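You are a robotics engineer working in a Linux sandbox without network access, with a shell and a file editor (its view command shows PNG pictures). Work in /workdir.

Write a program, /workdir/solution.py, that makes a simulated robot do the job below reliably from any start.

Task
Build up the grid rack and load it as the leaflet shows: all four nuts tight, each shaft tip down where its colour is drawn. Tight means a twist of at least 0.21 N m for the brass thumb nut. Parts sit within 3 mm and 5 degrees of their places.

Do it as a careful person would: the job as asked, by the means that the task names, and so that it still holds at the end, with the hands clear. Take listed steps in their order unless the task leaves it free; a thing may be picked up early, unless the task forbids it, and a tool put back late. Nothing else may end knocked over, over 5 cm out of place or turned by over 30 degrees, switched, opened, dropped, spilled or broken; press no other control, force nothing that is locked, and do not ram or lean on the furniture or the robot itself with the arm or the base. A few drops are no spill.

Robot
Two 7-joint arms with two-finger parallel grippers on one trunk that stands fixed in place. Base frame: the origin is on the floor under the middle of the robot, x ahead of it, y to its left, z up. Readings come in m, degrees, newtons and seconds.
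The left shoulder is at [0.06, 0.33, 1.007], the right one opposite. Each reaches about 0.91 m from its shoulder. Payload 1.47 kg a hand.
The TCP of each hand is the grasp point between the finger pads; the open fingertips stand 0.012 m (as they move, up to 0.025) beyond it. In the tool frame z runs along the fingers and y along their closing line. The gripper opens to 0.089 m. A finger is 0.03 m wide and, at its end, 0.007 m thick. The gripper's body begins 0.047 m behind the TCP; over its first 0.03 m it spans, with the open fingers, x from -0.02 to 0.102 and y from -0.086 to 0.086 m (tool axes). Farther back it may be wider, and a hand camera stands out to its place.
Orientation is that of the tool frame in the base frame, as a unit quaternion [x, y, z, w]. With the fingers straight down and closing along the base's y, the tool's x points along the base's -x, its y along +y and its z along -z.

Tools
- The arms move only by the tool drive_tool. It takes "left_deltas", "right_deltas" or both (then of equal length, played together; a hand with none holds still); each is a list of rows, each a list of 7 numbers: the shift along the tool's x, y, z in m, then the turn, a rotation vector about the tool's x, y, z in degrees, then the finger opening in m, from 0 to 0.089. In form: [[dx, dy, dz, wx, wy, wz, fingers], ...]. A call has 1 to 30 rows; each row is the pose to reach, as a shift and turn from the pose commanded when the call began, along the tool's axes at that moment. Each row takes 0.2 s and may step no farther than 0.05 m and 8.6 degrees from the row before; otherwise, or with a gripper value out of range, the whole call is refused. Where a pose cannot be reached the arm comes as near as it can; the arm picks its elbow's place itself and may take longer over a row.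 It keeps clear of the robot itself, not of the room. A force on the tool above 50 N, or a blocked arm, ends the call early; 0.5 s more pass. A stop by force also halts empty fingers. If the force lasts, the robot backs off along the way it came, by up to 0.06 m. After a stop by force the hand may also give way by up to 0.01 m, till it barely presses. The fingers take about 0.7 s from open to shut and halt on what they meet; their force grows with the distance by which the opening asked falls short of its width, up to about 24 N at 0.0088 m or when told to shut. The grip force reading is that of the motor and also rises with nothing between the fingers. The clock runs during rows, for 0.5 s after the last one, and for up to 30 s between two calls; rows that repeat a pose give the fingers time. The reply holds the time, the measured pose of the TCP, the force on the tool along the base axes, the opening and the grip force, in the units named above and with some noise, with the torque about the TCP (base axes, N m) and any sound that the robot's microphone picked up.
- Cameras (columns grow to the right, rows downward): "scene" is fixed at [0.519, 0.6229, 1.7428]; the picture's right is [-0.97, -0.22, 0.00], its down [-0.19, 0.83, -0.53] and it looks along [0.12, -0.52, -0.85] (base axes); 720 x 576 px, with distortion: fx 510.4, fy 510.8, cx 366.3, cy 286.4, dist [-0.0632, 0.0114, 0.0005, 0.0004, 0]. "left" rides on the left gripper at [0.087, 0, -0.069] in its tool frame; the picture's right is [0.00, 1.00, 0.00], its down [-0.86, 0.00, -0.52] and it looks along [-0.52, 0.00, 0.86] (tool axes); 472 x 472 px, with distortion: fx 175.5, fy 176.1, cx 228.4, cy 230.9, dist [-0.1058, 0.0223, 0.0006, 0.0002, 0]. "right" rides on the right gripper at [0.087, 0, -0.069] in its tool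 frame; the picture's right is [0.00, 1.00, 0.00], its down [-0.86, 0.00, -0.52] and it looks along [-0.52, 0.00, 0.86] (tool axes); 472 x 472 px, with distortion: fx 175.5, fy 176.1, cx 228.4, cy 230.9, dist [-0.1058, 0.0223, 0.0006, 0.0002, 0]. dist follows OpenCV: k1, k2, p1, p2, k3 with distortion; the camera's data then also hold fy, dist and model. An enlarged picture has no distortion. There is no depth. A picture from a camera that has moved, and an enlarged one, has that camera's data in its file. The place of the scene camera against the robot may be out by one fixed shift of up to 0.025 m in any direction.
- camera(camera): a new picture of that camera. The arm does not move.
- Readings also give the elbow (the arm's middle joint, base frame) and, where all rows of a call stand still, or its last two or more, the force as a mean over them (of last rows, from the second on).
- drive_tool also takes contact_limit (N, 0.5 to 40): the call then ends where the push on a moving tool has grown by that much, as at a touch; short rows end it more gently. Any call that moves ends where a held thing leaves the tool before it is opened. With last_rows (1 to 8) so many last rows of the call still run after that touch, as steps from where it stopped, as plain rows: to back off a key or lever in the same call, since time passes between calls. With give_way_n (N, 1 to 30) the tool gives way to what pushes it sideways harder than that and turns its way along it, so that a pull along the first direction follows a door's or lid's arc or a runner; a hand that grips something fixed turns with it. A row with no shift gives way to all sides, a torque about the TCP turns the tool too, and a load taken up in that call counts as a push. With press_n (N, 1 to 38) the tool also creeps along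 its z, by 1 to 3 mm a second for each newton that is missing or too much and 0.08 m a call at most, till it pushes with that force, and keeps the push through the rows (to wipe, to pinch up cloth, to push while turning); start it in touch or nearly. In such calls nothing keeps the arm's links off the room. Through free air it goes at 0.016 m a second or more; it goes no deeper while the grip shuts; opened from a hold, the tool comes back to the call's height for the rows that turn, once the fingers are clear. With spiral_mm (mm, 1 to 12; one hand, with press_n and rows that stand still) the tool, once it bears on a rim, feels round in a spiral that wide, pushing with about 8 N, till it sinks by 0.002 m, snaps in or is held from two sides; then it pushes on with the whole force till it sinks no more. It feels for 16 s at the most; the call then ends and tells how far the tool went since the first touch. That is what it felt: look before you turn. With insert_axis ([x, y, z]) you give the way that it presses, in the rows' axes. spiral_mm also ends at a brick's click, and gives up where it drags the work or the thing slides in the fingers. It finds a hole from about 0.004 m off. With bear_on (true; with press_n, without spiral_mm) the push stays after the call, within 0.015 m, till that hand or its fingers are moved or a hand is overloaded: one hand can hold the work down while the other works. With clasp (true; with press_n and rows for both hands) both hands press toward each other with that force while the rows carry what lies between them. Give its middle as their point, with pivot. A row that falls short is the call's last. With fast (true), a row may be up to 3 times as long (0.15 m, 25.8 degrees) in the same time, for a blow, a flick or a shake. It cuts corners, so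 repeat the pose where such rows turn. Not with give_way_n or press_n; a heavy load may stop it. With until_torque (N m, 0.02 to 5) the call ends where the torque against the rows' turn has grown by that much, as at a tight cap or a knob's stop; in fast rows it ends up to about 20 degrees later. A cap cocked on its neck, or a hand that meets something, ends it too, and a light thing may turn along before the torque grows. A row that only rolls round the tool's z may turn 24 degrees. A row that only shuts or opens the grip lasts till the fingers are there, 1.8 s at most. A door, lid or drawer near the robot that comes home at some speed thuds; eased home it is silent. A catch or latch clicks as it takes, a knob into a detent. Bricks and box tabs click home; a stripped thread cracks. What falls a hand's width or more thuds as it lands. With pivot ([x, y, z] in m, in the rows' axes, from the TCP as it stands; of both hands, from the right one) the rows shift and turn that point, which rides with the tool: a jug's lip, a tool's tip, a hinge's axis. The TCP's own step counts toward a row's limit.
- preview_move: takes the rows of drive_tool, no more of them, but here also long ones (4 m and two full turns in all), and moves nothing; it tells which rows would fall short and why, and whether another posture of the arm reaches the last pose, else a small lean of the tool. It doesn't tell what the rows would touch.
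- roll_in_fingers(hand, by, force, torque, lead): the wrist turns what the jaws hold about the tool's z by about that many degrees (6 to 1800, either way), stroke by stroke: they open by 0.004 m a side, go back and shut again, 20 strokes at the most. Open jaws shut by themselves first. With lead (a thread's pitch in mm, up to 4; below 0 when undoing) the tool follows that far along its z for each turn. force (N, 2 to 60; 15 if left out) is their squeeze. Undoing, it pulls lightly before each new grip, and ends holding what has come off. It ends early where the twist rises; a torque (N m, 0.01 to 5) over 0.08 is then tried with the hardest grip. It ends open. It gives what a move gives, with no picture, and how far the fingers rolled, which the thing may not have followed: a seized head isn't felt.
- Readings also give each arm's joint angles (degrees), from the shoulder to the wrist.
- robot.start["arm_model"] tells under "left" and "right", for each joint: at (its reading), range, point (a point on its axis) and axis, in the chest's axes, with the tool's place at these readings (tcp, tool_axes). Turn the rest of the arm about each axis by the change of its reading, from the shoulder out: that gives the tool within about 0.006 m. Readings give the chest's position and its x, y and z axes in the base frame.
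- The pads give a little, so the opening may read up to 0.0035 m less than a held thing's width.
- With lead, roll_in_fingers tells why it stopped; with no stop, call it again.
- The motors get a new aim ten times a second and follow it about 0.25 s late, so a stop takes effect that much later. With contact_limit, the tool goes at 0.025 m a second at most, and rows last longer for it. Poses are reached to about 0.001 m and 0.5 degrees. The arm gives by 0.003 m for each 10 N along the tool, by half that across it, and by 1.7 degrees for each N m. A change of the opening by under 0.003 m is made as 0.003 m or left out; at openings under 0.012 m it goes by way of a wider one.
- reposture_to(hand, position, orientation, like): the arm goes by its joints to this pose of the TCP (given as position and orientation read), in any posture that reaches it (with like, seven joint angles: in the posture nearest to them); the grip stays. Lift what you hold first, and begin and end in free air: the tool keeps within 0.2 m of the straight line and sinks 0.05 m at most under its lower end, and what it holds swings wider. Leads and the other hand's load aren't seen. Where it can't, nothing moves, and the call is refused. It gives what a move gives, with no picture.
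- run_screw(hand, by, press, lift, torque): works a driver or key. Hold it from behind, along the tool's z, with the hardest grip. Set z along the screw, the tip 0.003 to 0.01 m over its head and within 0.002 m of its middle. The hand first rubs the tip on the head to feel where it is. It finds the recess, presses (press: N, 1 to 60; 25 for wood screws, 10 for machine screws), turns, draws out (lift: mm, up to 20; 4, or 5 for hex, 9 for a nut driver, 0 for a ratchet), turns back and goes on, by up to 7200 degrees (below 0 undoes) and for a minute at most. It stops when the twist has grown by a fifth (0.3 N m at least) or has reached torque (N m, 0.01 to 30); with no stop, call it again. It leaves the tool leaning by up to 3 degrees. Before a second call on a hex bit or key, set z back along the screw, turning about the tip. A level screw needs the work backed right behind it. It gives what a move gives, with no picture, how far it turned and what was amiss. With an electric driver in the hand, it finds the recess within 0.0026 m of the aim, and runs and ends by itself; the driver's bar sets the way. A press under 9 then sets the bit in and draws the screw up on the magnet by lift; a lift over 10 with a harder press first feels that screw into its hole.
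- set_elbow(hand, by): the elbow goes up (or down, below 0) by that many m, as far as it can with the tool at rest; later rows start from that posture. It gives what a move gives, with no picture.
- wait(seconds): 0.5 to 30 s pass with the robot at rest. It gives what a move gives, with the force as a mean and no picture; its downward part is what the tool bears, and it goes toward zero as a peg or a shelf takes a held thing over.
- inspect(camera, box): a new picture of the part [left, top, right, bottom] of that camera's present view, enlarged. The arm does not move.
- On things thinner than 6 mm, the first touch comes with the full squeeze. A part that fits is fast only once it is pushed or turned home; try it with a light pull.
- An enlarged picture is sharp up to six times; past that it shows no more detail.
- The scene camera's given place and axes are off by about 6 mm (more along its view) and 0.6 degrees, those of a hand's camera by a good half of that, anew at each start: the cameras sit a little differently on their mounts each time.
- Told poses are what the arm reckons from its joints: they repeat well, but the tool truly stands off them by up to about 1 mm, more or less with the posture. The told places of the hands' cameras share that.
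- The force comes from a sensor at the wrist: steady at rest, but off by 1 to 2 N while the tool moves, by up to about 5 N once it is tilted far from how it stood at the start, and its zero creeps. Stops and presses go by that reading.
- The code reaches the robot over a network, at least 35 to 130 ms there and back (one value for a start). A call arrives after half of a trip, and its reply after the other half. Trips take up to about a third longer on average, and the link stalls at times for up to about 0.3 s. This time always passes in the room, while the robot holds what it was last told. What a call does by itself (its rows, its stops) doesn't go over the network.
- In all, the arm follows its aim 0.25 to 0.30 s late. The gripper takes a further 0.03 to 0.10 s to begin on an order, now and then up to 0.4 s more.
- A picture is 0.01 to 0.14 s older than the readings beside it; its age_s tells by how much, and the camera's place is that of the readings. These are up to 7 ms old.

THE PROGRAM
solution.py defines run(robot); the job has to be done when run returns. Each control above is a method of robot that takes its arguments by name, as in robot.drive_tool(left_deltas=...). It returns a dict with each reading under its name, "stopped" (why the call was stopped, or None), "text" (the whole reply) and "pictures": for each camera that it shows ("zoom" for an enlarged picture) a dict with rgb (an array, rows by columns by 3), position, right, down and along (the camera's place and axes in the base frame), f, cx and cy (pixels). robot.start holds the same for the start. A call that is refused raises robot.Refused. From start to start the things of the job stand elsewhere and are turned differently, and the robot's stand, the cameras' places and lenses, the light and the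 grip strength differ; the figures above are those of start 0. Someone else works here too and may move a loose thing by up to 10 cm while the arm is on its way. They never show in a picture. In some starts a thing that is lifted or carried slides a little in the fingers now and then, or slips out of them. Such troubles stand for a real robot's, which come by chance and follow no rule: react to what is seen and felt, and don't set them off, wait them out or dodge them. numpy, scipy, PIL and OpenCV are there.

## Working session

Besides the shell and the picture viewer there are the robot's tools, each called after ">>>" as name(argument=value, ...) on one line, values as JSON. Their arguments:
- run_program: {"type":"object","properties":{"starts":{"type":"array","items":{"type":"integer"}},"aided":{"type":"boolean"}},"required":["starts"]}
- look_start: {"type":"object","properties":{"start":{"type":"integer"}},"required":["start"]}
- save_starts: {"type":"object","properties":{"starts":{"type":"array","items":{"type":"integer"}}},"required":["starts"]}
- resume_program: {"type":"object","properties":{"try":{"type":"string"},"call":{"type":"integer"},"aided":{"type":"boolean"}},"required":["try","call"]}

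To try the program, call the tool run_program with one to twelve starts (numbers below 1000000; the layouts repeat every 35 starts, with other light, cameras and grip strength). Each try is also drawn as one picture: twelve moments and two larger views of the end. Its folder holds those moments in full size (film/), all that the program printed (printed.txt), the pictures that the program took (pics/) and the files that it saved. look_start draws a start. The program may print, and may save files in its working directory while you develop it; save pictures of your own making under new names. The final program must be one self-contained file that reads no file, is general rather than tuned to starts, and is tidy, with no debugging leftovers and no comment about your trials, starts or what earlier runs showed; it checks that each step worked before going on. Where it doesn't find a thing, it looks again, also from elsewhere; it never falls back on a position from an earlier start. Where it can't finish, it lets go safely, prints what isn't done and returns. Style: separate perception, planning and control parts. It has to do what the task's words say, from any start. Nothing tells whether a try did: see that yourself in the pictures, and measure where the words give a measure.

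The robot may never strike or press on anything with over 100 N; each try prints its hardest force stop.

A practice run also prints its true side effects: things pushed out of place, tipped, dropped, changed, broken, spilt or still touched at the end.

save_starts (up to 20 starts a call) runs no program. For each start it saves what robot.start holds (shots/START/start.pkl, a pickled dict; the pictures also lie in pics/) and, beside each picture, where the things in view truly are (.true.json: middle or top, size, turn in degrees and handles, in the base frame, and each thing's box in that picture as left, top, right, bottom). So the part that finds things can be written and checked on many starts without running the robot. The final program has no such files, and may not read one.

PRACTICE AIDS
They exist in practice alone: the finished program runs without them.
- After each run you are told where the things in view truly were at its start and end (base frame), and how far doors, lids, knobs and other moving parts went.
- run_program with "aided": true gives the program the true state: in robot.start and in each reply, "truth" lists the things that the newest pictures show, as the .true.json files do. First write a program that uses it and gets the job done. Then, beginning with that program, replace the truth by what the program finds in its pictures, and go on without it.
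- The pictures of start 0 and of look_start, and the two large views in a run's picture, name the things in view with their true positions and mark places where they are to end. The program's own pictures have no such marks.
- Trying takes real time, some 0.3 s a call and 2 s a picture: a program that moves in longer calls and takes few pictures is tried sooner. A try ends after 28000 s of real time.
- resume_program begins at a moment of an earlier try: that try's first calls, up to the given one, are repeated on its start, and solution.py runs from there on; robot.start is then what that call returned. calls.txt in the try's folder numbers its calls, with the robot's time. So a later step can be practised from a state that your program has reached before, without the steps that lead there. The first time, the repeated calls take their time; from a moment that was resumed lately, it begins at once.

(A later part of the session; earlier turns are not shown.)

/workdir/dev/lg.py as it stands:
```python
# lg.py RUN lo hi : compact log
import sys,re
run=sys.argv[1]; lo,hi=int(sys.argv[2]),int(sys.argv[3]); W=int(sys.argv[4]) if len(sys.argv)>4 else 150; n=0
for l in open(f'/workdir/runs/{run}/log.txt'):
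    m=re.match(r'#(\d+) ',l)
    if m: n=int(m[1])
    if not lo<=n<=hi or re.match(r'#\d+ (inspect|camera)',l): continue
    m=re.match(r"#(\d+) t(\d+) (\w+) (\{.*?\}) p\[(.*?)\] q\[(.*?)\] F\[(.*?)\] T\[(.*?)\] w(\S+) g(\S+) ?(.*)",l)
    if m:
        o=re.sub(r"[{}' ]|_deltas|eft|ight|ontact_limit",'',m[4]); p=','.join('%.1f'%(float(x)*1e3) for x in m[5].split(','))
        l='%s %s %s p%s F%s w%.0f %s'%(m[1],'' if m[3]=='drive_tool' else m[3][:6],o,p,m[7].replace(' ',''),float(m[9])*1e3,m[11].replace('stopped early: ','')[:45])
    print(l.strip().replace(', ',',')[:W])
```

```bash
cd /workdir; for r in runs/036_*; do echo $r; grep -h "TW " $r/*.txt $r/*.log 2>/dev/null | cut -c1-420; done; python dev/lg.py 036_start22 140 195 200
```

```text
runs/036_start20
TW 79 [1, 0, 0, 1, 3, 1, 3, 1, 2, 4, 3, 5, 7, 9, 7, 9, 8, 7, 13, 10, 8, 12, -1, 0, 0, -1, 1, 2, 1, 2, 4, 6, 4, 4, 3, 5, 9, 8, 10, 10, 11, 13, 9, 11, -1, 1, 3, 4, 2, 3, 0, 2, 4, 3, 3, 4, 6, 5, 8, 6, 6, 8, 10, 14, 14, 16, 10, 11, 16, 11, 13, 16, 15, 18, 14, 17, 23, 20, 23]
TW 79 [1, 0, 0, 1, 3, 1, 3, 1, 2, 4, 3, 5, 7, 9, 7, 9, 8, 7, 13, 10, 8, 12, -1, 0, 0, -1, 1, 2, 1, 2, 4, 6, 4, 4, 3, 5, 9, 8, 10, 10, 11, 13, 9, 11, -1, 1, 3, 4, 2, 3, 0, 2, 4, 3, 3, 4, 6, 5, 8, 6, 6, 8, 10, 14, 14, 16, 10, 11, 16, 11, 13, 16, 15, 18, 14, 17, 23, 20, 23]
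TW 79 [1, 0, 0, 1, 3, 1, 3, 1, 2, 4, 3, 5, 7, 9, 7, 9, 8, 7, 13, 10, 8, 12, -1, 0, 0, -1, 1, 2, 1, 2, 4, 6, 4, 4, 3, 5, 9, 8, 10, 10, 11, 13, 9, 11, -1, 1, 3, 4, 2, 3, 0, 2, 4, 3, 3, 4, 6, 5, 8, 6, 6, 8, 10, 14, 14, 16, 10, 11, 16, 11, 13, 16, 15, 18, 14, 17, 23, 20, 23]
TW 45 [14, 16, 16, 23, 32, 27, 21, 21, 18, 15, 19, 21, 28, 24, 17, 21, 34, 31, 21, 17, 20, 11, 25, 24, 24, 15, 15, 25, 32, 25, 18, 20, 13, 19, 23, 21, 21, 20, 22, 15, 19, 17, 15, 27, 35]
TW 45 [14, 16, 16, 23, 32, 27, 21, 21, 18, 15, 19, 21, 28, 24, 17, 21, 34, 31, 21, 17, 20, 11, 25, 24, 24, 15, 15, 25, 32, 25, 18, 20, 13, 19, 23, 21, 21, 20, 22, 15, 19, 17, 15, 27, 35]
TW 45 [14, 16, 16, 23, 32, 27, 21, 21, 18, 15, 19, 21, 28, 24, 17, 21, 34, 31, 21, 17, 20, 11, 25, 24, 24, 15, 15, 25, 32, 25, 18, 20, 13, 19, 23, 21, 21, 20, 22, 15, 19, 17, 15, 27, 35]
TW 7 [39, 29, 14, 15, 2, 27, 35]
TW 7 [39, 29, 14, 15, 2, 27, 35]
TW 7 [39, 29, 14, 15, 2, 27, 35]
TW 45 [20, 25, 29, 25, 22, 16, 15, 22, 28, 22, 18, 15, 12, 13, 23, 26, 21, 7, 16, 25, 31, 18, 20, 15, 13, 23, 29, 23, 17, 18, 23, 30, 19, 5, 3, 23, 26, 20, 17, 16, 26, 26, 25, 19, 14]
TW 45 [20, 25, 29, 25, 22, 16, 15, 22, 28, 22, 18, 15, 12, 13, 23, 26, 21, 7, 16, 25, 31, 18, 20, 15, 13, 23, 29, 23, 17, 18, 23, 30, 19, 5, 3, 23, 26, 20, 17, 16, 26, 26, 25, 19, 14]
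TW 45 [20, 25, 29, 25, 22, 16, 15, 22, 28, 22, 18, 15, 12, 13, 23, 26, 21, 7, 16, 25, 31, 18, 20, 15, 13, 23, 29, 23, 17, 18, 23, 30, 19, 5, 3, 23, 26, 20, 17, 16, 26, 26, 25, 19, 14]
TW 45 [22, 19, 15, 11, 16, 27, 26, 18, 15, 18, 24, 27, 21, 19, 13, 13, 22, 24, 19, 14, 13, 23, 21, 27, 18, 16, 10, 13, 18, 26, 20, 14, 29, 26, 19, 15, 11, 18, 22, 23, 18, 15, 19, 27, 27]
TW 45 [22, 19, 15, 11, 16, 27, 26, 18, 15, 18, 24, 27, 21, 19, 13, 13, 22, 24, 19, 14, 13, 23, 21, 27, 18, 16, 10, 13, 18, 26, 20, 14, 29, 26, 19, 15, 11, 18, 22, 23, 18, 15, 19, 27, 27]
TW 45 [22, 19, 15, 11, 16, 27, 26, 18, 15, 18, 24, 27, 21, 19, 13, 13, 22, 24, 19, 14, 13, 23, 21, 27, 18, 16, 10, 13, 18, 26, 20, 14, 29, 26, 19, 15, 11, 18, 22, 23, 18, 15, 19, 27, 27]
runs/036_start21
TW 45 [1, -6, 3, 14, 8, 12, 7, 3, 9, 17, 18, 19, 12, 14, 18, 26, 24, 5, 4, -6, 16, 17, 9, 9, 7, 3, 20, 22, 22, 15, 6, 25, 27, 23, 11, 4, -2, 7, 10, 18, 15, 9, 10, 10, 22]
TW 45 [1, -6, 3, 14, 8, 12, 7, 3, 9, 17, 18, 19, 12, 14, 18, 26, 24, 5, 4, -6, 16, 17, 9, 9, 7, 3, 20, 22, 22, 15, 6, 25, 27, 23, 11, 4, -2, 7, 10, 18, 15, 9, 10, 10, 22]
TW 45 [1, -6, 3, 14, 8, 12, 7, 3, 9, 17, 18, 19, 12, 14, 18, 26, 24, 5, 4, -6, 16, 17, 9, 9, 7, 3, 20, 22, 22, 15, 6, 25, 27, 23, 11, 4, -2, 7, 10, 18, 15, 9, 10, 10, 22]
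TW 52 [5, 18, 22, 19, 10, 12, 2, 14, 21, 19, 14, 9, 12, 18, 19, 14, 11, 8, 8, 12, 19, 15, 10, 2, 13, 11, 19, 25, 17, 16, 10, 9, 17, 19, 15, 10, 3, 11, 14, 19, 11, 6, 1, 12, 18, 10, 10, 8, 15, 6, 18, 23]
TW 52 [5, 18, 22, 19, 10, 12, 2, 14, 21, 19, 14, 9, 12, 18, 19, 14, 11, 8, 8, 12, 19, 15, 10, 2, 13, 11, 19, 25, 17, 16, 10, 9, 17, 19, 15, 10, 3, 11, 14, 19, 11, 6, 1, 12, 18, 10, 10, 8, 15, 6, 18, 23]
TW 52 [5, 18, 22, 19, 10, 12, 2, 14, 21, 19, 14, 9, 12, 18, 19, 14, 11, 8, 8, 12, 19, 15, 10, 2, 13, 11, 19, 25, 17, 16, 10, 9, 17, 19, 15, 10, 3, 11, 14, 19, 11, 6, 1, 12, 18, 10, 10, 8, 15, 6, 18, 23]
TW 45 [6, 14, 21, 26, 17, 15, 12, 13, 19, 24, 19, 15, 6, 10, 15, 22, 16, 14, 13, 17, 21, 22, 19, 16, 12, 9, 14, 23, 19, 10, 12, 18, 17, 13, -4, 14, 19, 13, 15, 13, 13, 21, 22, 19, 13]
TW 45 [6, 14, 21, 26, 17, 15, 12, 13, 19, 24, 19, 15, 6, 10, 15, 22, 16, 14, 13, 17, 21, 22, 19, 16, 12, 9, 14, 23, 19, 10, 12, 18, 17, 13, -4, 14, 19, 13, 15, 13, 13, 21, 22, 19, 13]
TW 45 [6, 14, 21, 26, 17, 15, 12, 13, 19, 24, 19, 15, 6, 10, 15, 22, 16, 14, 13, 17, 21, 22, 19, 16, 12, 9, 14, 23, 19, 10, 12, 18, 17, 13, -4, 14, 19, 13, 15, 13, 13, 21, 22, 19, 13]
TW 45 [17, 19, 14, 1, 11, 19, 21, 19, 19, 13, 6, 17, 24, 21, 14, 12, 18, 23, 28, 18, 11, 10, 13, 19, 16, 13, 13, 11, 20, 22, 21, 13, 13, 19, 17, 16, 12, 16, 25, 29, 21, 15, 12, 11, 17]
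TW 45 [17, 19, 14, 1, 11, 19, 21, 19, 19, 13, 6, 17, 24, 21, 14, 12, 18, 23, 28, 18, 11, 10, 13, 19, 16, 13, 13, 11, 20, 22, 21, 13, 13, 19, 17, 16, 12, 16, 25, 29, 21, 15, 12, 11, 17]
TW 45 [17, 19, 14, 1, 11, 19, 21, 19, 19, 13, 6, 17, 24, 21, 14, 12, 18, 23, 28, 18, 11, 10, 13, 19, 16, 13, 13, 11, 20, 22, 21, 13, 13, 19, 17, 16, 12, 16, 25, 29, 21, 15, 12, 11, 17]
runs/036_start22
TW 45 [10, 13, 16, 15, 15, 3, 10, 8, 15, 24, 17, 6, 9, 12, 26, 28, 11, 11, 10, 6, 11, 15, 10, 4, 7, 11, 16, 16, 21, 15, 13, 8, 7, 16, 18, 14, 16, 11, 19, 27, 14, 13, 10, 8, 9]
TW 45 [10, 13, 16, 15, 15, 3, 10, 8, 15, 24, 17, 6, 9, 12, 26, 28, 11, 11, 10, 6, 11, 15, 10, 4, 7, 11, 16, 16, 21, 15, 13, 8, 7, 16, 18, 14, 16, 11, 19, 27, 14, 13, 10, 8, 9]
TW 45 [10, 13, 16, 15, 15, 3, 10, 8, 15, 24, 17, 6, 9, 12, 26, 28, 11, 11, 10, 6, 11, 15, 10, 4, 7, 11, 16, 16, 21, 15, 13, 8, 7, 16, 18, 14, 16, 11, 19, 27, 14, 13, 10, 8, 9]
TW 45 [17, 12, -2, 13, 18, 20, 21, 19, 16, 16, 13, 18, 26, 20, 20, 13, 13, 16, 25, 14, 16, 17, 18, 28, 26, 15, 17, 17, 11, 18, 23, 21, 19, 10, 10, 18, 22, 16, 20, 13, 9, 15, 20, 18, 16]
TW 45 [17, 12, -2, 13, 18, 20, 21, 19, 16, 16, 13, 18, 26, 20, 20, 13, 13, 16, 25, 14, 16, 17, 18, 28, 26, 15, 17, 17, 11, 18, 23, 21, 19, 10, 10, 18, 22, 16, 20, 13, 9, 15, 20, 18, 16]
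TW 45 [17, 12, -2, 13, 18, 20, 21, 19, 16, 16, 13, 18, 26, 20, 20, 13, 13, 16, 25, 14, 16, 17, 18, 28, 26, 15, 17, 17, 11, 18, 23, 21, 19, 10, 10, 18, 22, 16, 20, 13, 9, 15, 20, 18, 16]
TW 62 [15, 9, 9, 14, 18, 21, 17, 11, 9, 5, 11, 16, 15, 10, 11, 15, 22, 20, 16, 12, 5, 8, 15, 21, 17, 10, 0, 16, 18, 19, 15, 10, 19, 23, 11, 5, 9, 16, 20, 17, 13, 9, 7, 15, 23, 19, 12, 10, 15, 20, 17, 17, 10, 6, 7, 18, 18, 14, 9, 11, 16, 24]
TW 62 [15, 9, 9, 14, 18, 21, 17, 11, 9, 5, 11, 16, 15, 10, 11, 15, 22, 20, 16, 12, 5, 8, 15, 21, 17, 10, 0, 16, 18, 19, 15, 10, 19, 23, 11, 5, 9, 16, 20, 17, 13, 9, 7, 15, 23, 19, 12, 10, 15, 20, 17, 17, 10, 6, 7, 18, 18, 14, 9, 11, 16, 24]
TW 62 [15, 9, 9, 14, 18, 21, 17, 11, 9, 5, 11, 16, 15, 10, 11, 15, 22, 20, 16, 12, 5, 8, 15, 21, 17, 10, 0, 16, 18, 19, 15, 10, 19, 23, 11, 5, 9, 16, 20, 17, 13, 9, 7, 15, 23, 19, 12, 10, 15, 20, 17, 17, 10, 6, 7, 18, 18, 14, 9, 11, 16, 24]
TW 45 [21, 23, 17, 13, 5, 9, 14, 23, 16, 7, 10, 17, 24, 20, 15, 11, 7, 15, 24, 20, 15, 13, 16, 23, 27, 15, 16, 11, 11, 16, 17, 18, 17, 27, 19, 17, 11, 4, 11, 20, 19, 13, 13, 13, 20]
TW 45 [21, 23, 17, 13, 5, 9, 14, 23, 16, 7, 10, 17, 24, 20, 15, 11, 7, 15, 24, 20, 15, 13, 16, 23, 27, 15, 16, 11, 11, 16, 17, 18, 17, 27, 19, 17, 11, 4, 11, 20, 19, 13, 13, 13, 20]
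TW 45 [21, 23, 17, 13, 5, 9, 14, 23, 16, 7, 10, 17, 24, 20, 15, 11, 7, 15, 24, 20, 15, 13, 16, 23, 27, 15, 16, 11, 11, 16, 17, 18, 17, 27, 19, 17, 11, 4, 11, 20, 19, 13, 13, 13, 20]
>> locate [[794.6,-87.7,905.8]] -> None 0.0s
>> locate [[646.6,-89.1,905.8]] -> None 0.0s
>> fit_plate  -> P([698.7,81.3,936.9] z[-0.017,0.002,1.0]) 0.1s
>> plate_pitch  -> 0 0.0s
143  l:8 p720.3,32.9,921.1 F-0.3,-0.2,-8.3 w52
>> fit_plate  -> P([718.4,31.7,916.9] z[-0.005,0.004,1.0]) 0.1s
>> plate_pitch  -> 1 0.0s
>> plate_pitch  -> 1 0.0s
145  l:4 p720.5,32.5,919.1 F0.0,-0.1,-8.2 w52
146  l:8,c:4.0 p720.5,33.1,916.2 F0.0,-0.3,-7.1 w52 stopped in row 5 (left hand): CONTACT
147  l:7,c:4.0 p720.8,33.0,906.6 F0.4,-1.2,-6.1 w51 stopped in row 7 (left hand): CONTACT
148  l:6 p721.0,33.3,918.3 F-1.6,0.3,-8.7 w51
149  l:4 p721.7,32.5,919.2 F-2.8,0.6,-8.0 w51
150  l:4 p721.7,32.6,919.3 F-4.5,0.1,-8.6 w51
151  l:4 p722.1,32.4,919.3 F-7.2,0.9,-7.5 w51
!! install the grid plate did not go in
== install [grid plate [0 0 0.109] method]
>> fit_plate  -> P([720.6,30.8,913.6] z[-0.005,0.103,0.995]) 0.1s
>> plate_pitch  -> 3 0.0s
153  l:7 p710.2,41.2,960.5 F-0.3,-6.7,-8.0 w51 stops so far: 1,the hardest at 58 N | stoppe
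!! install the left hand did not get where it was sent (stopped in row 5 (left hand): the force on the tool passed its limit at 58 N (the readings are from after the stop); the commanded pose is now t
== unload [Hand]
== put_down [Hand P([730.0,363.0,770.1] z[0.008,-0.147,-0.989]) 0.0756]
154  l:30 p732.8,97.4,1005.6 F-2.1,1.3,3.1 w1 stops so far: 1,the hardest at 58 N | stoppe
!! put_down the grid plate slipped out of the fingers
== install [grid plate [0 0 0.109] method]
>> arrived  -> False 0.0s
== seek [grid plate [733.1,94.8,998.7]]
155  l:1 p728.1,100.7,992.8 F0.3,-0.1,0.9 w89 stops so far: 1,the hardest at 58 N
156  l:14 p646.1,126.2,1024.5 F0.3,-0.2,0.6 w88 stops so far: 1,the hardest at 58 N
157  l:4 p648.7,124.0,1033.9 F0.2,-0.2,0.8 w88 stops so far: 1,the hardest at 58 N
>> find_plate  -> P([748.0,63.0,861.3] z[-0.045,-0.503,0.863]) 11.0s
>> examine  -> grid [748.1,63.7,860.1] ax[-0.045,-0.503,0.863] 11.2s
>> arrived  -> False 0.0s
== restore_plate [grid [748.1,63.7,860.1] ax[-0.045,-0.503,0.863]]
>> workable  -> [G(left P([745.8,62.8,874.0] z[0.172,0.016,-0.985]) sp14.5 m0.0) [P([738.9,62.1,913.4] z[0.172,0.016,-0.985]) P([745.8,62.8,874.0] z[0.172,0.016,-0.985]) P([738.9,62.1,913.4] z[0.172,0
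== pick [grid [748.1,63.7,860.1] ax[-0.045,-0.503,0.863] G(left P([745.8,62.8,874.0] z[0.172,0.016,-0.985]) sp14.5 m0.0)]
160  l:1 p648.7,124.0,1033.8 F0.3,-0.1,0.9 w76 stops so far: 1,the hardest at 58 N
161  l:12 p739.0,62.3,913.0 F0.2,-0.1,1.0 w76 stops so far: 1,the hardest at 58 N
>> refit [grid [748.1,63.7,860.1] ax[-0.045,-0.503,0.863]] -> grid [746.9,63.0,861.0] ax[-0.044,-0.509,0.86] 0.1s
163  l:4 p738.5,60.4,914.7 F-0.1,-0.1,1.1 w76 stops so far: 1,the hardest at 58 N
164  l:4 p737.7,61.5,914.1 F0.0,-0.2,1.3 w76 stops so far: 1,the hardest at 58 N
165  l:4 p737.6,61.4,914.1 F0.2,0.0,0.9 w76 stops so far: 1,the hardest at 58 N
166  l:8,c:4.0 p743.7,61.8,874.7 F0.2,-0.1,1.1 w76 stops so far: 1,the hardest at 58 N
167  l:1 p744.4,55.0,881.1 F4.1,-7.2,5.1 w39 stops so far: 1,the hardest at 58 N
168  l:1 p744.4,54.9,881.1 F0.0,0.1,1.1 w76 stops so far: 1,the hardest at 58 N
169  l:8 p737.2,60.4,914.3 F0.2,-0.4,0.9 w76 stops so far: 1,the hardest at 58 N
!! pick the fingers missed the grid plate
170  l:10 p722.0,66.6,974.2 F0.1,0.0,1.0 w76 stops so far: 1,the hardest at 58 N
== install [grid plate [0 0 0.109] method]
>> arrived  -> False 0.0s
== seek [grid plate [748.1,63.7,860.1]]
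171  l:1 p722.1,66.6,974.2 F0.2,0.0,1.1 w89 stops so far: 1,the hardest at 58 N
172  l:12 p665.8,96.1,1034.5 F0.2,-0.4,1.0 w89 stops so far: 1,the hardest at 58 N
>> find_plate  -> P([745.8,62.2,861.9] z[-0.042,-0.501,0.865]) 13.5s
>> examine  -> grid [745.9,63.0,860.6] ax[-0.042,-0.501,0.865] 13.7s
>> arrived  -> False 0.0s
== restore_plate [grid [745.9,63.0,860.6] ax[-0.042,-0.501,0.865]]
>> workable  -> [G(left P([744.9,61.3,864.4] z[0.332,0.299,-0.895]) sp15.0 m0.0) [P([731.6,49.4,900.2] z[0.332,0.299,-0.895]) P([744.9,61.3,864.4] z[0.332,0.299,-0.895]) P([731.6,49.4,900.2] z[0.332,0
== pick [grid [745.9,63.0,860.6] ax[-0.042,-0.501,0.865] G(left P([744.9,61.3,864.4] z[0.332,0.299,-0.895]) sp15.0 m0.0)]
175  l:1 p665.8,96.1,1034.5 F0.0,-0.1,1.1 w76 stops so far: 1,the hardest at 58 N
176  l:13 p730.6,49.6,900.1 F0.2,-0.2,1.1 w76 stops so far: 1,the hardest at 58 N
>> refit [grid [745.9,63.0,860.6] ax[-0.042,-0.501,0.865]] -> grid [745.2,63.1,860.1] ax[-0.045,-0.497,0.867] 0.1s
178  l:4 p730.6,49.6,900.1 F0.1,-0.3,1.2 w76 stops so far: 1,the hardest at 58 N
179  l:9,c:4.0 p745.3,61.7,863.8 F0.3,-0.2,1.4 w76 stops so far: 1,the hardest at 58 N
180  l:1 p744.4,59.6,863.5 F-1.0,-2.4,1.3 w50 stops so far: 1,the hardest at 58 N
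181  l:7 p744.9,61.4,893.1 F0.1,-0.3,-7.6 w50 stops so far: 1,the hardest at 58 N
== unload [Hand]
== put_down [Hand P([728.2,360.0,767.8] z[0.243,-0.259,-0.935]) 0.0756]
182  l:30 p727.8,359.4,798.0 F-0.1,-0.2,-7.1 w50 stops so far: 1,the hardest at 58 N
183  l:4 p727.4,359.7,782.7 F0.0,-0.1,-7.9 w50 stops so far: 1,the hardest at 58 N
184  l:10,c:3.0 p727.9,360.2,772.6 F0.7,0.0,-7.1 w50 stops so far: 1,the hardest at 58 N | stoppe
185  l:1 p728.5,359.7,774.1 F0.3,-0.1,1.1 w76 stops so far: 1,the hardest at 58 N
186  l:7 p728.7,359.9,824.5 F0.3,-0.1,1.2 w76 stops so far: 1,the hardest at 58 N
== seek [grid plate [728.8,361.4,767.8]]
187  l:1 p728.7,359.9,824.5 F0.2,0.0,1.1 w88 stops so far: 1,the hardest at 58 N
188  l:17 p639.7,356.5,1034.1 F0.1,-0.2,1.1 w88 stops so far: 1,the hardest at 58 N
>> find_plate  -> P([730.7,357.9,765.4] z[0.028,0.0,1.0]) 1.9s
>> examine  -> grid [730.7,357.9,763.9] ax[0.028,0.0,1.0] 2.1s
!! install the grid plate had to be moved first
== install [grid plate [0 0 0.109] method]
>> arrived  -> False 0.0s
>> arrived  -> False 0.0s
>> plate_pitch  -> 0 0.0s
== pick [grid [730.7,357.9,763.9] ax[0.028,0.0,1.0] G(left P([730.8,358.7,768.2] z[-0.03,-0.259,-0.965]) sp10.8 m0.0)]
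191  l:1 p639.7,356.5,1033.9 F0.1,-0.1,1.0 w76 stops so far: 1,the hardest at 58 N
192  l:17 p731.9,368.4,806.7 F0.0,0.0,1.2 w76 stops so far: 1,the hardest at 58 N
>> refit [grid [730.7,357.9,763.9] ax[0.028,0.0,1.0]] -> grid [728.8,358.0,763.5] ax[-0.006,-0.001,1.0] 0.1s
194  l:4 p728.9,369.0,806.0 F0.2,0.0,1.2 w76 stops so far: 1,the hardest at 58 N
195  l:8,c:4.0 p729.3,358.2,767.7 F0.0,-0.1,1.2 w76 stops so far: 1,the hardest at 58 N
```

```bash
cd /workdir; cp -r src old/src_036; grep -n "fast" runs/037*/log.txt 2>/dev/null | head -12; ls runs/037*; python dev/lg.py 037_start21 0 99999 160 | grep -i "fa" | head -12; grep -n "turning_axes\|nut_pads" src/*.py dev/y.py dev/mock.py dev/z*.py | cut -c1-140; grep -n "^class \|namedtuple" src/*.py; sed -n 80,120p dev/mock.py
```

```text
109:#109 t670 drive_tool {'right_deltas': 3, 'fast': True} p[0.7891, 0.0135, 0.9185] q[54, 64, -48, 57, 21, 40, 37] F[0.4, 0.3, -2.0] T[0.1, 0.1, 0.29] w0.0278 g20.9 
112:#112 t675 drive_tool {'right_deltas': 3, 'fast': True} p[0.7889, 0.0139, 0.9185] q[54, 64, -49, 57, 21, 40, 37] F[0.1, 1.6, 0.5] T[0.16, 0.12, 0.24] w0.0278 g20.6 
115:#115 t680 drive_tool {'right_deltas': 3, 'fast': True} p[0.7887, 0.0137, 0.9185] q[54, 65, -50, 56, 22, 41, 36] F[-1.7, -0.1, 0.5] T[0.25, 0.2, 0.27] w0.0278 g20.3 
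118:#118 t685 drive_tool {'right_deltas': 3, 'fast': True} p[0.7888, 0.0137, 0.9184] q[55, 65, -51, 56, 24, 41, 36] F[0.4, 1.6, 0.5] T[0.22, 0.15, 0.28] w0.0274 g20.6 
121:#121 t690 drive_tool {'right_deltas': 3, 'fast': True} p[0.7886, 0.0137, 0.9184] q[55, 65, -52, 57, 24, 40, 35] F[-1.0, 1.0, 0.5] T[0.02, 0.21, 0.21] w0.0274 g20.6 
127:#127 t698 drive_tool {'right_deltas': 3, 'fast': True} p[0.7889, 0.0137, 0.9184] q[55, 66, -52, 56, 26, 41, 35] F[-0.1, 0.9, 0.1] T[0.18, 0.13, 0.2] w0.0274 g20.9 
130:#130 t703 drive_tool {'right_deltas': 3, 'fast': True} p[0.7889, 0.0137, 0.9183] q[56, 66, -53, 57, 27, 41, 34] F[3.5, 0.9, 0.2] T[0.12, 0.1, 0.25] w0.0278 g20.6 
133:#133 t708 drive_tool {'right_deltas': 3, 'fast': True} p[0.7884, 0.0137, 0.9185] q[56, 66, -54, 56, 28, 41, 34] F[-2.8, 0.5, 0.3] T[0.27, 0.13, 0.27] w0.0278 g20.3 
136:#136 t713 drive_tool {'right_deltas': 3, 'fast': True} p[0.789, 0.0136, 0.9185] q[56, 66, -54, 57, 28, 41, 34] F[-0.9, 0.3, 0.3] T[0.15, 0.11, 0.32] w0.0278 g20.9 
139:#139 t718 drive_tool {'right_deltas': 3, 'fast': True} p[0.788, 0.0139, 0.9184] q[56, 67, -55, 56, 29, 42, 34] F[-1.2, 0.7, 0.6] T[0.18, 0.16, 0.25] w0.0278 g20.9 
calls.txt
film
film.png
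log.txt
pics
printed.txt
solution.py
109  r:3,fast:True p789.1,13.5,918.5 F0.4,0.3,-2.0 w28
112  r:3,fast:True p788.9,13.9,918.5 F0.1,1.6,0.5 w28
115  r:3,fast:True p788.7,13.7,918.5 F-1.7,-0.1,0.5 w28
118  r:3,fast:True p788.8,13.7,918.4 F0.4,1.6,0.5 w27
121  r:3,fast:True p788.6,13.7,918.4 F-1.0,1.0,0.5 w27
127  r:3,fast:True p788.9,13.7,918.4 F-0.1,0.9,0.1 w27
130  r:3,fast:True p788.9,13.7,918.3 F3.5,0.9,0.2 w28
133  r:3,fast:True p788.4,13.7,918.5 F-2.8,0.5,0.3 w28
136  r:3,fast:True p789.0,13.6,918.5 F-0.9,0.3,0.3 w28
139  r:3,fast:True p788.0,13.9,918.4 F-1.2,0.7,0.6 w28
src/c_plan.py:563:def nut_pads(tilt):
src/c_plan.py:577:                  [(NUT_HEIGHT - NUT_PAD_HEIGHT, tilt, nut_pads(tilt), -abs(tilt - 45) / 12) for tilt in range(10, 66, 5)]
src/c_plan.py:586:UPTURNED_NUT_HOLDS = holds(NUT, 2 * NUT_RADIUS, NUT_OPENING, [(0.002, 180 + tilt, nut_pads(tilt), 0.0) for tilt in range(-
src/c_plan.py:818:def turning_axes(model, foot, bench):
src/c_plan.py:822:        stroke = [tool_at(foot, yaw + swing, tilt, nut_pads(tilt)) for swing in np.linspace(-half, half, 7)]
src/e_job.py:568:        axes = turning_axes(hand.model, foot, bench)
src/e_job.py:574:            return tool_at(foot + UP * rise, yaw + swing, tilt, nut_pads(tilt))
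dev/y.py:47:    for n in 'locate find_top refit measure find_held find_swung find_end_on fit_plate find_plate find_spacers find_nuts find_sh
dev/mock.py:80:            if turning_axes(J.hands[sd].model,J.bench.at(*pl[:2],DECK_HEIGHT+.003),J.bench) is None: print('   no turning axe
dev/z.py:47:    for n in 'locate find_top refit measure find_held find_swung find_end_on fit_plate find_plate find_spacers find_nuts find_sh
src/a_head.py:11:from collections import namedtuple
src/a_head.py:82:Pose = namedtuple("Pose", "p R")
src/a_head.py:83:Kind = namedtuple("Kind", "name colour length stretches")
src/a_head.py:94:class Part:
src/a_head.py:111:class Failure(Exception):
src/b_see.py:15:class View:
src/b_see.py:156:Edges = namedtuple("Edges", "view points pixels normals sought")
src/b_see.py:524:Sighting = namedtuple("Sighting", "line depths axes")
src/c_plan.py:65:Solid = namedtuple("Solid", "frame half")
src/c_plan.py:114:class ArmModel:
src/c_plan.py:266:class Bench:
src/c_plan.py:543:Holds = namedtuple("Holds", "poses merits width opening")
src/c_plan.py:545:Grip = namedtuple("Grip", "side pose approach held width opening space merit")
src/c_plan.py:547:Drag = namedtuple("Drag", "side pose opening shift manner merit")
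src/d_control.py:4:class Link:
src/d_control.py:20:class Hand:
src/d_control.py:224:class Eye:
src/e_job.py:20:class Cell:
src/e_job.py:207:class Handler(Cell):
src/e_job.py:428:class Job(Handler):
            if turning_axes(J.hands[sd].model,J.bench.at(*pl[:2],DECK_HEIGHT+.003),J.bench) is None: print('   no turning axes',pl)
        def st(*a):
            try: return step(*a)
            except Failure as e: print('   !',STEP[0],e); raise
        try: J.persist(st,*args)
        except Failure as e: print('   GAVE UP'); break
    print('   done t=%.0f repostures %d flipped %s picks %s cpu %.0f'%(R.t,R.rep,R.worst,sides,time.time()-t0))
if __name__=='__main__':
    for n in map(int,sys.argv[1:]): main(n)
```

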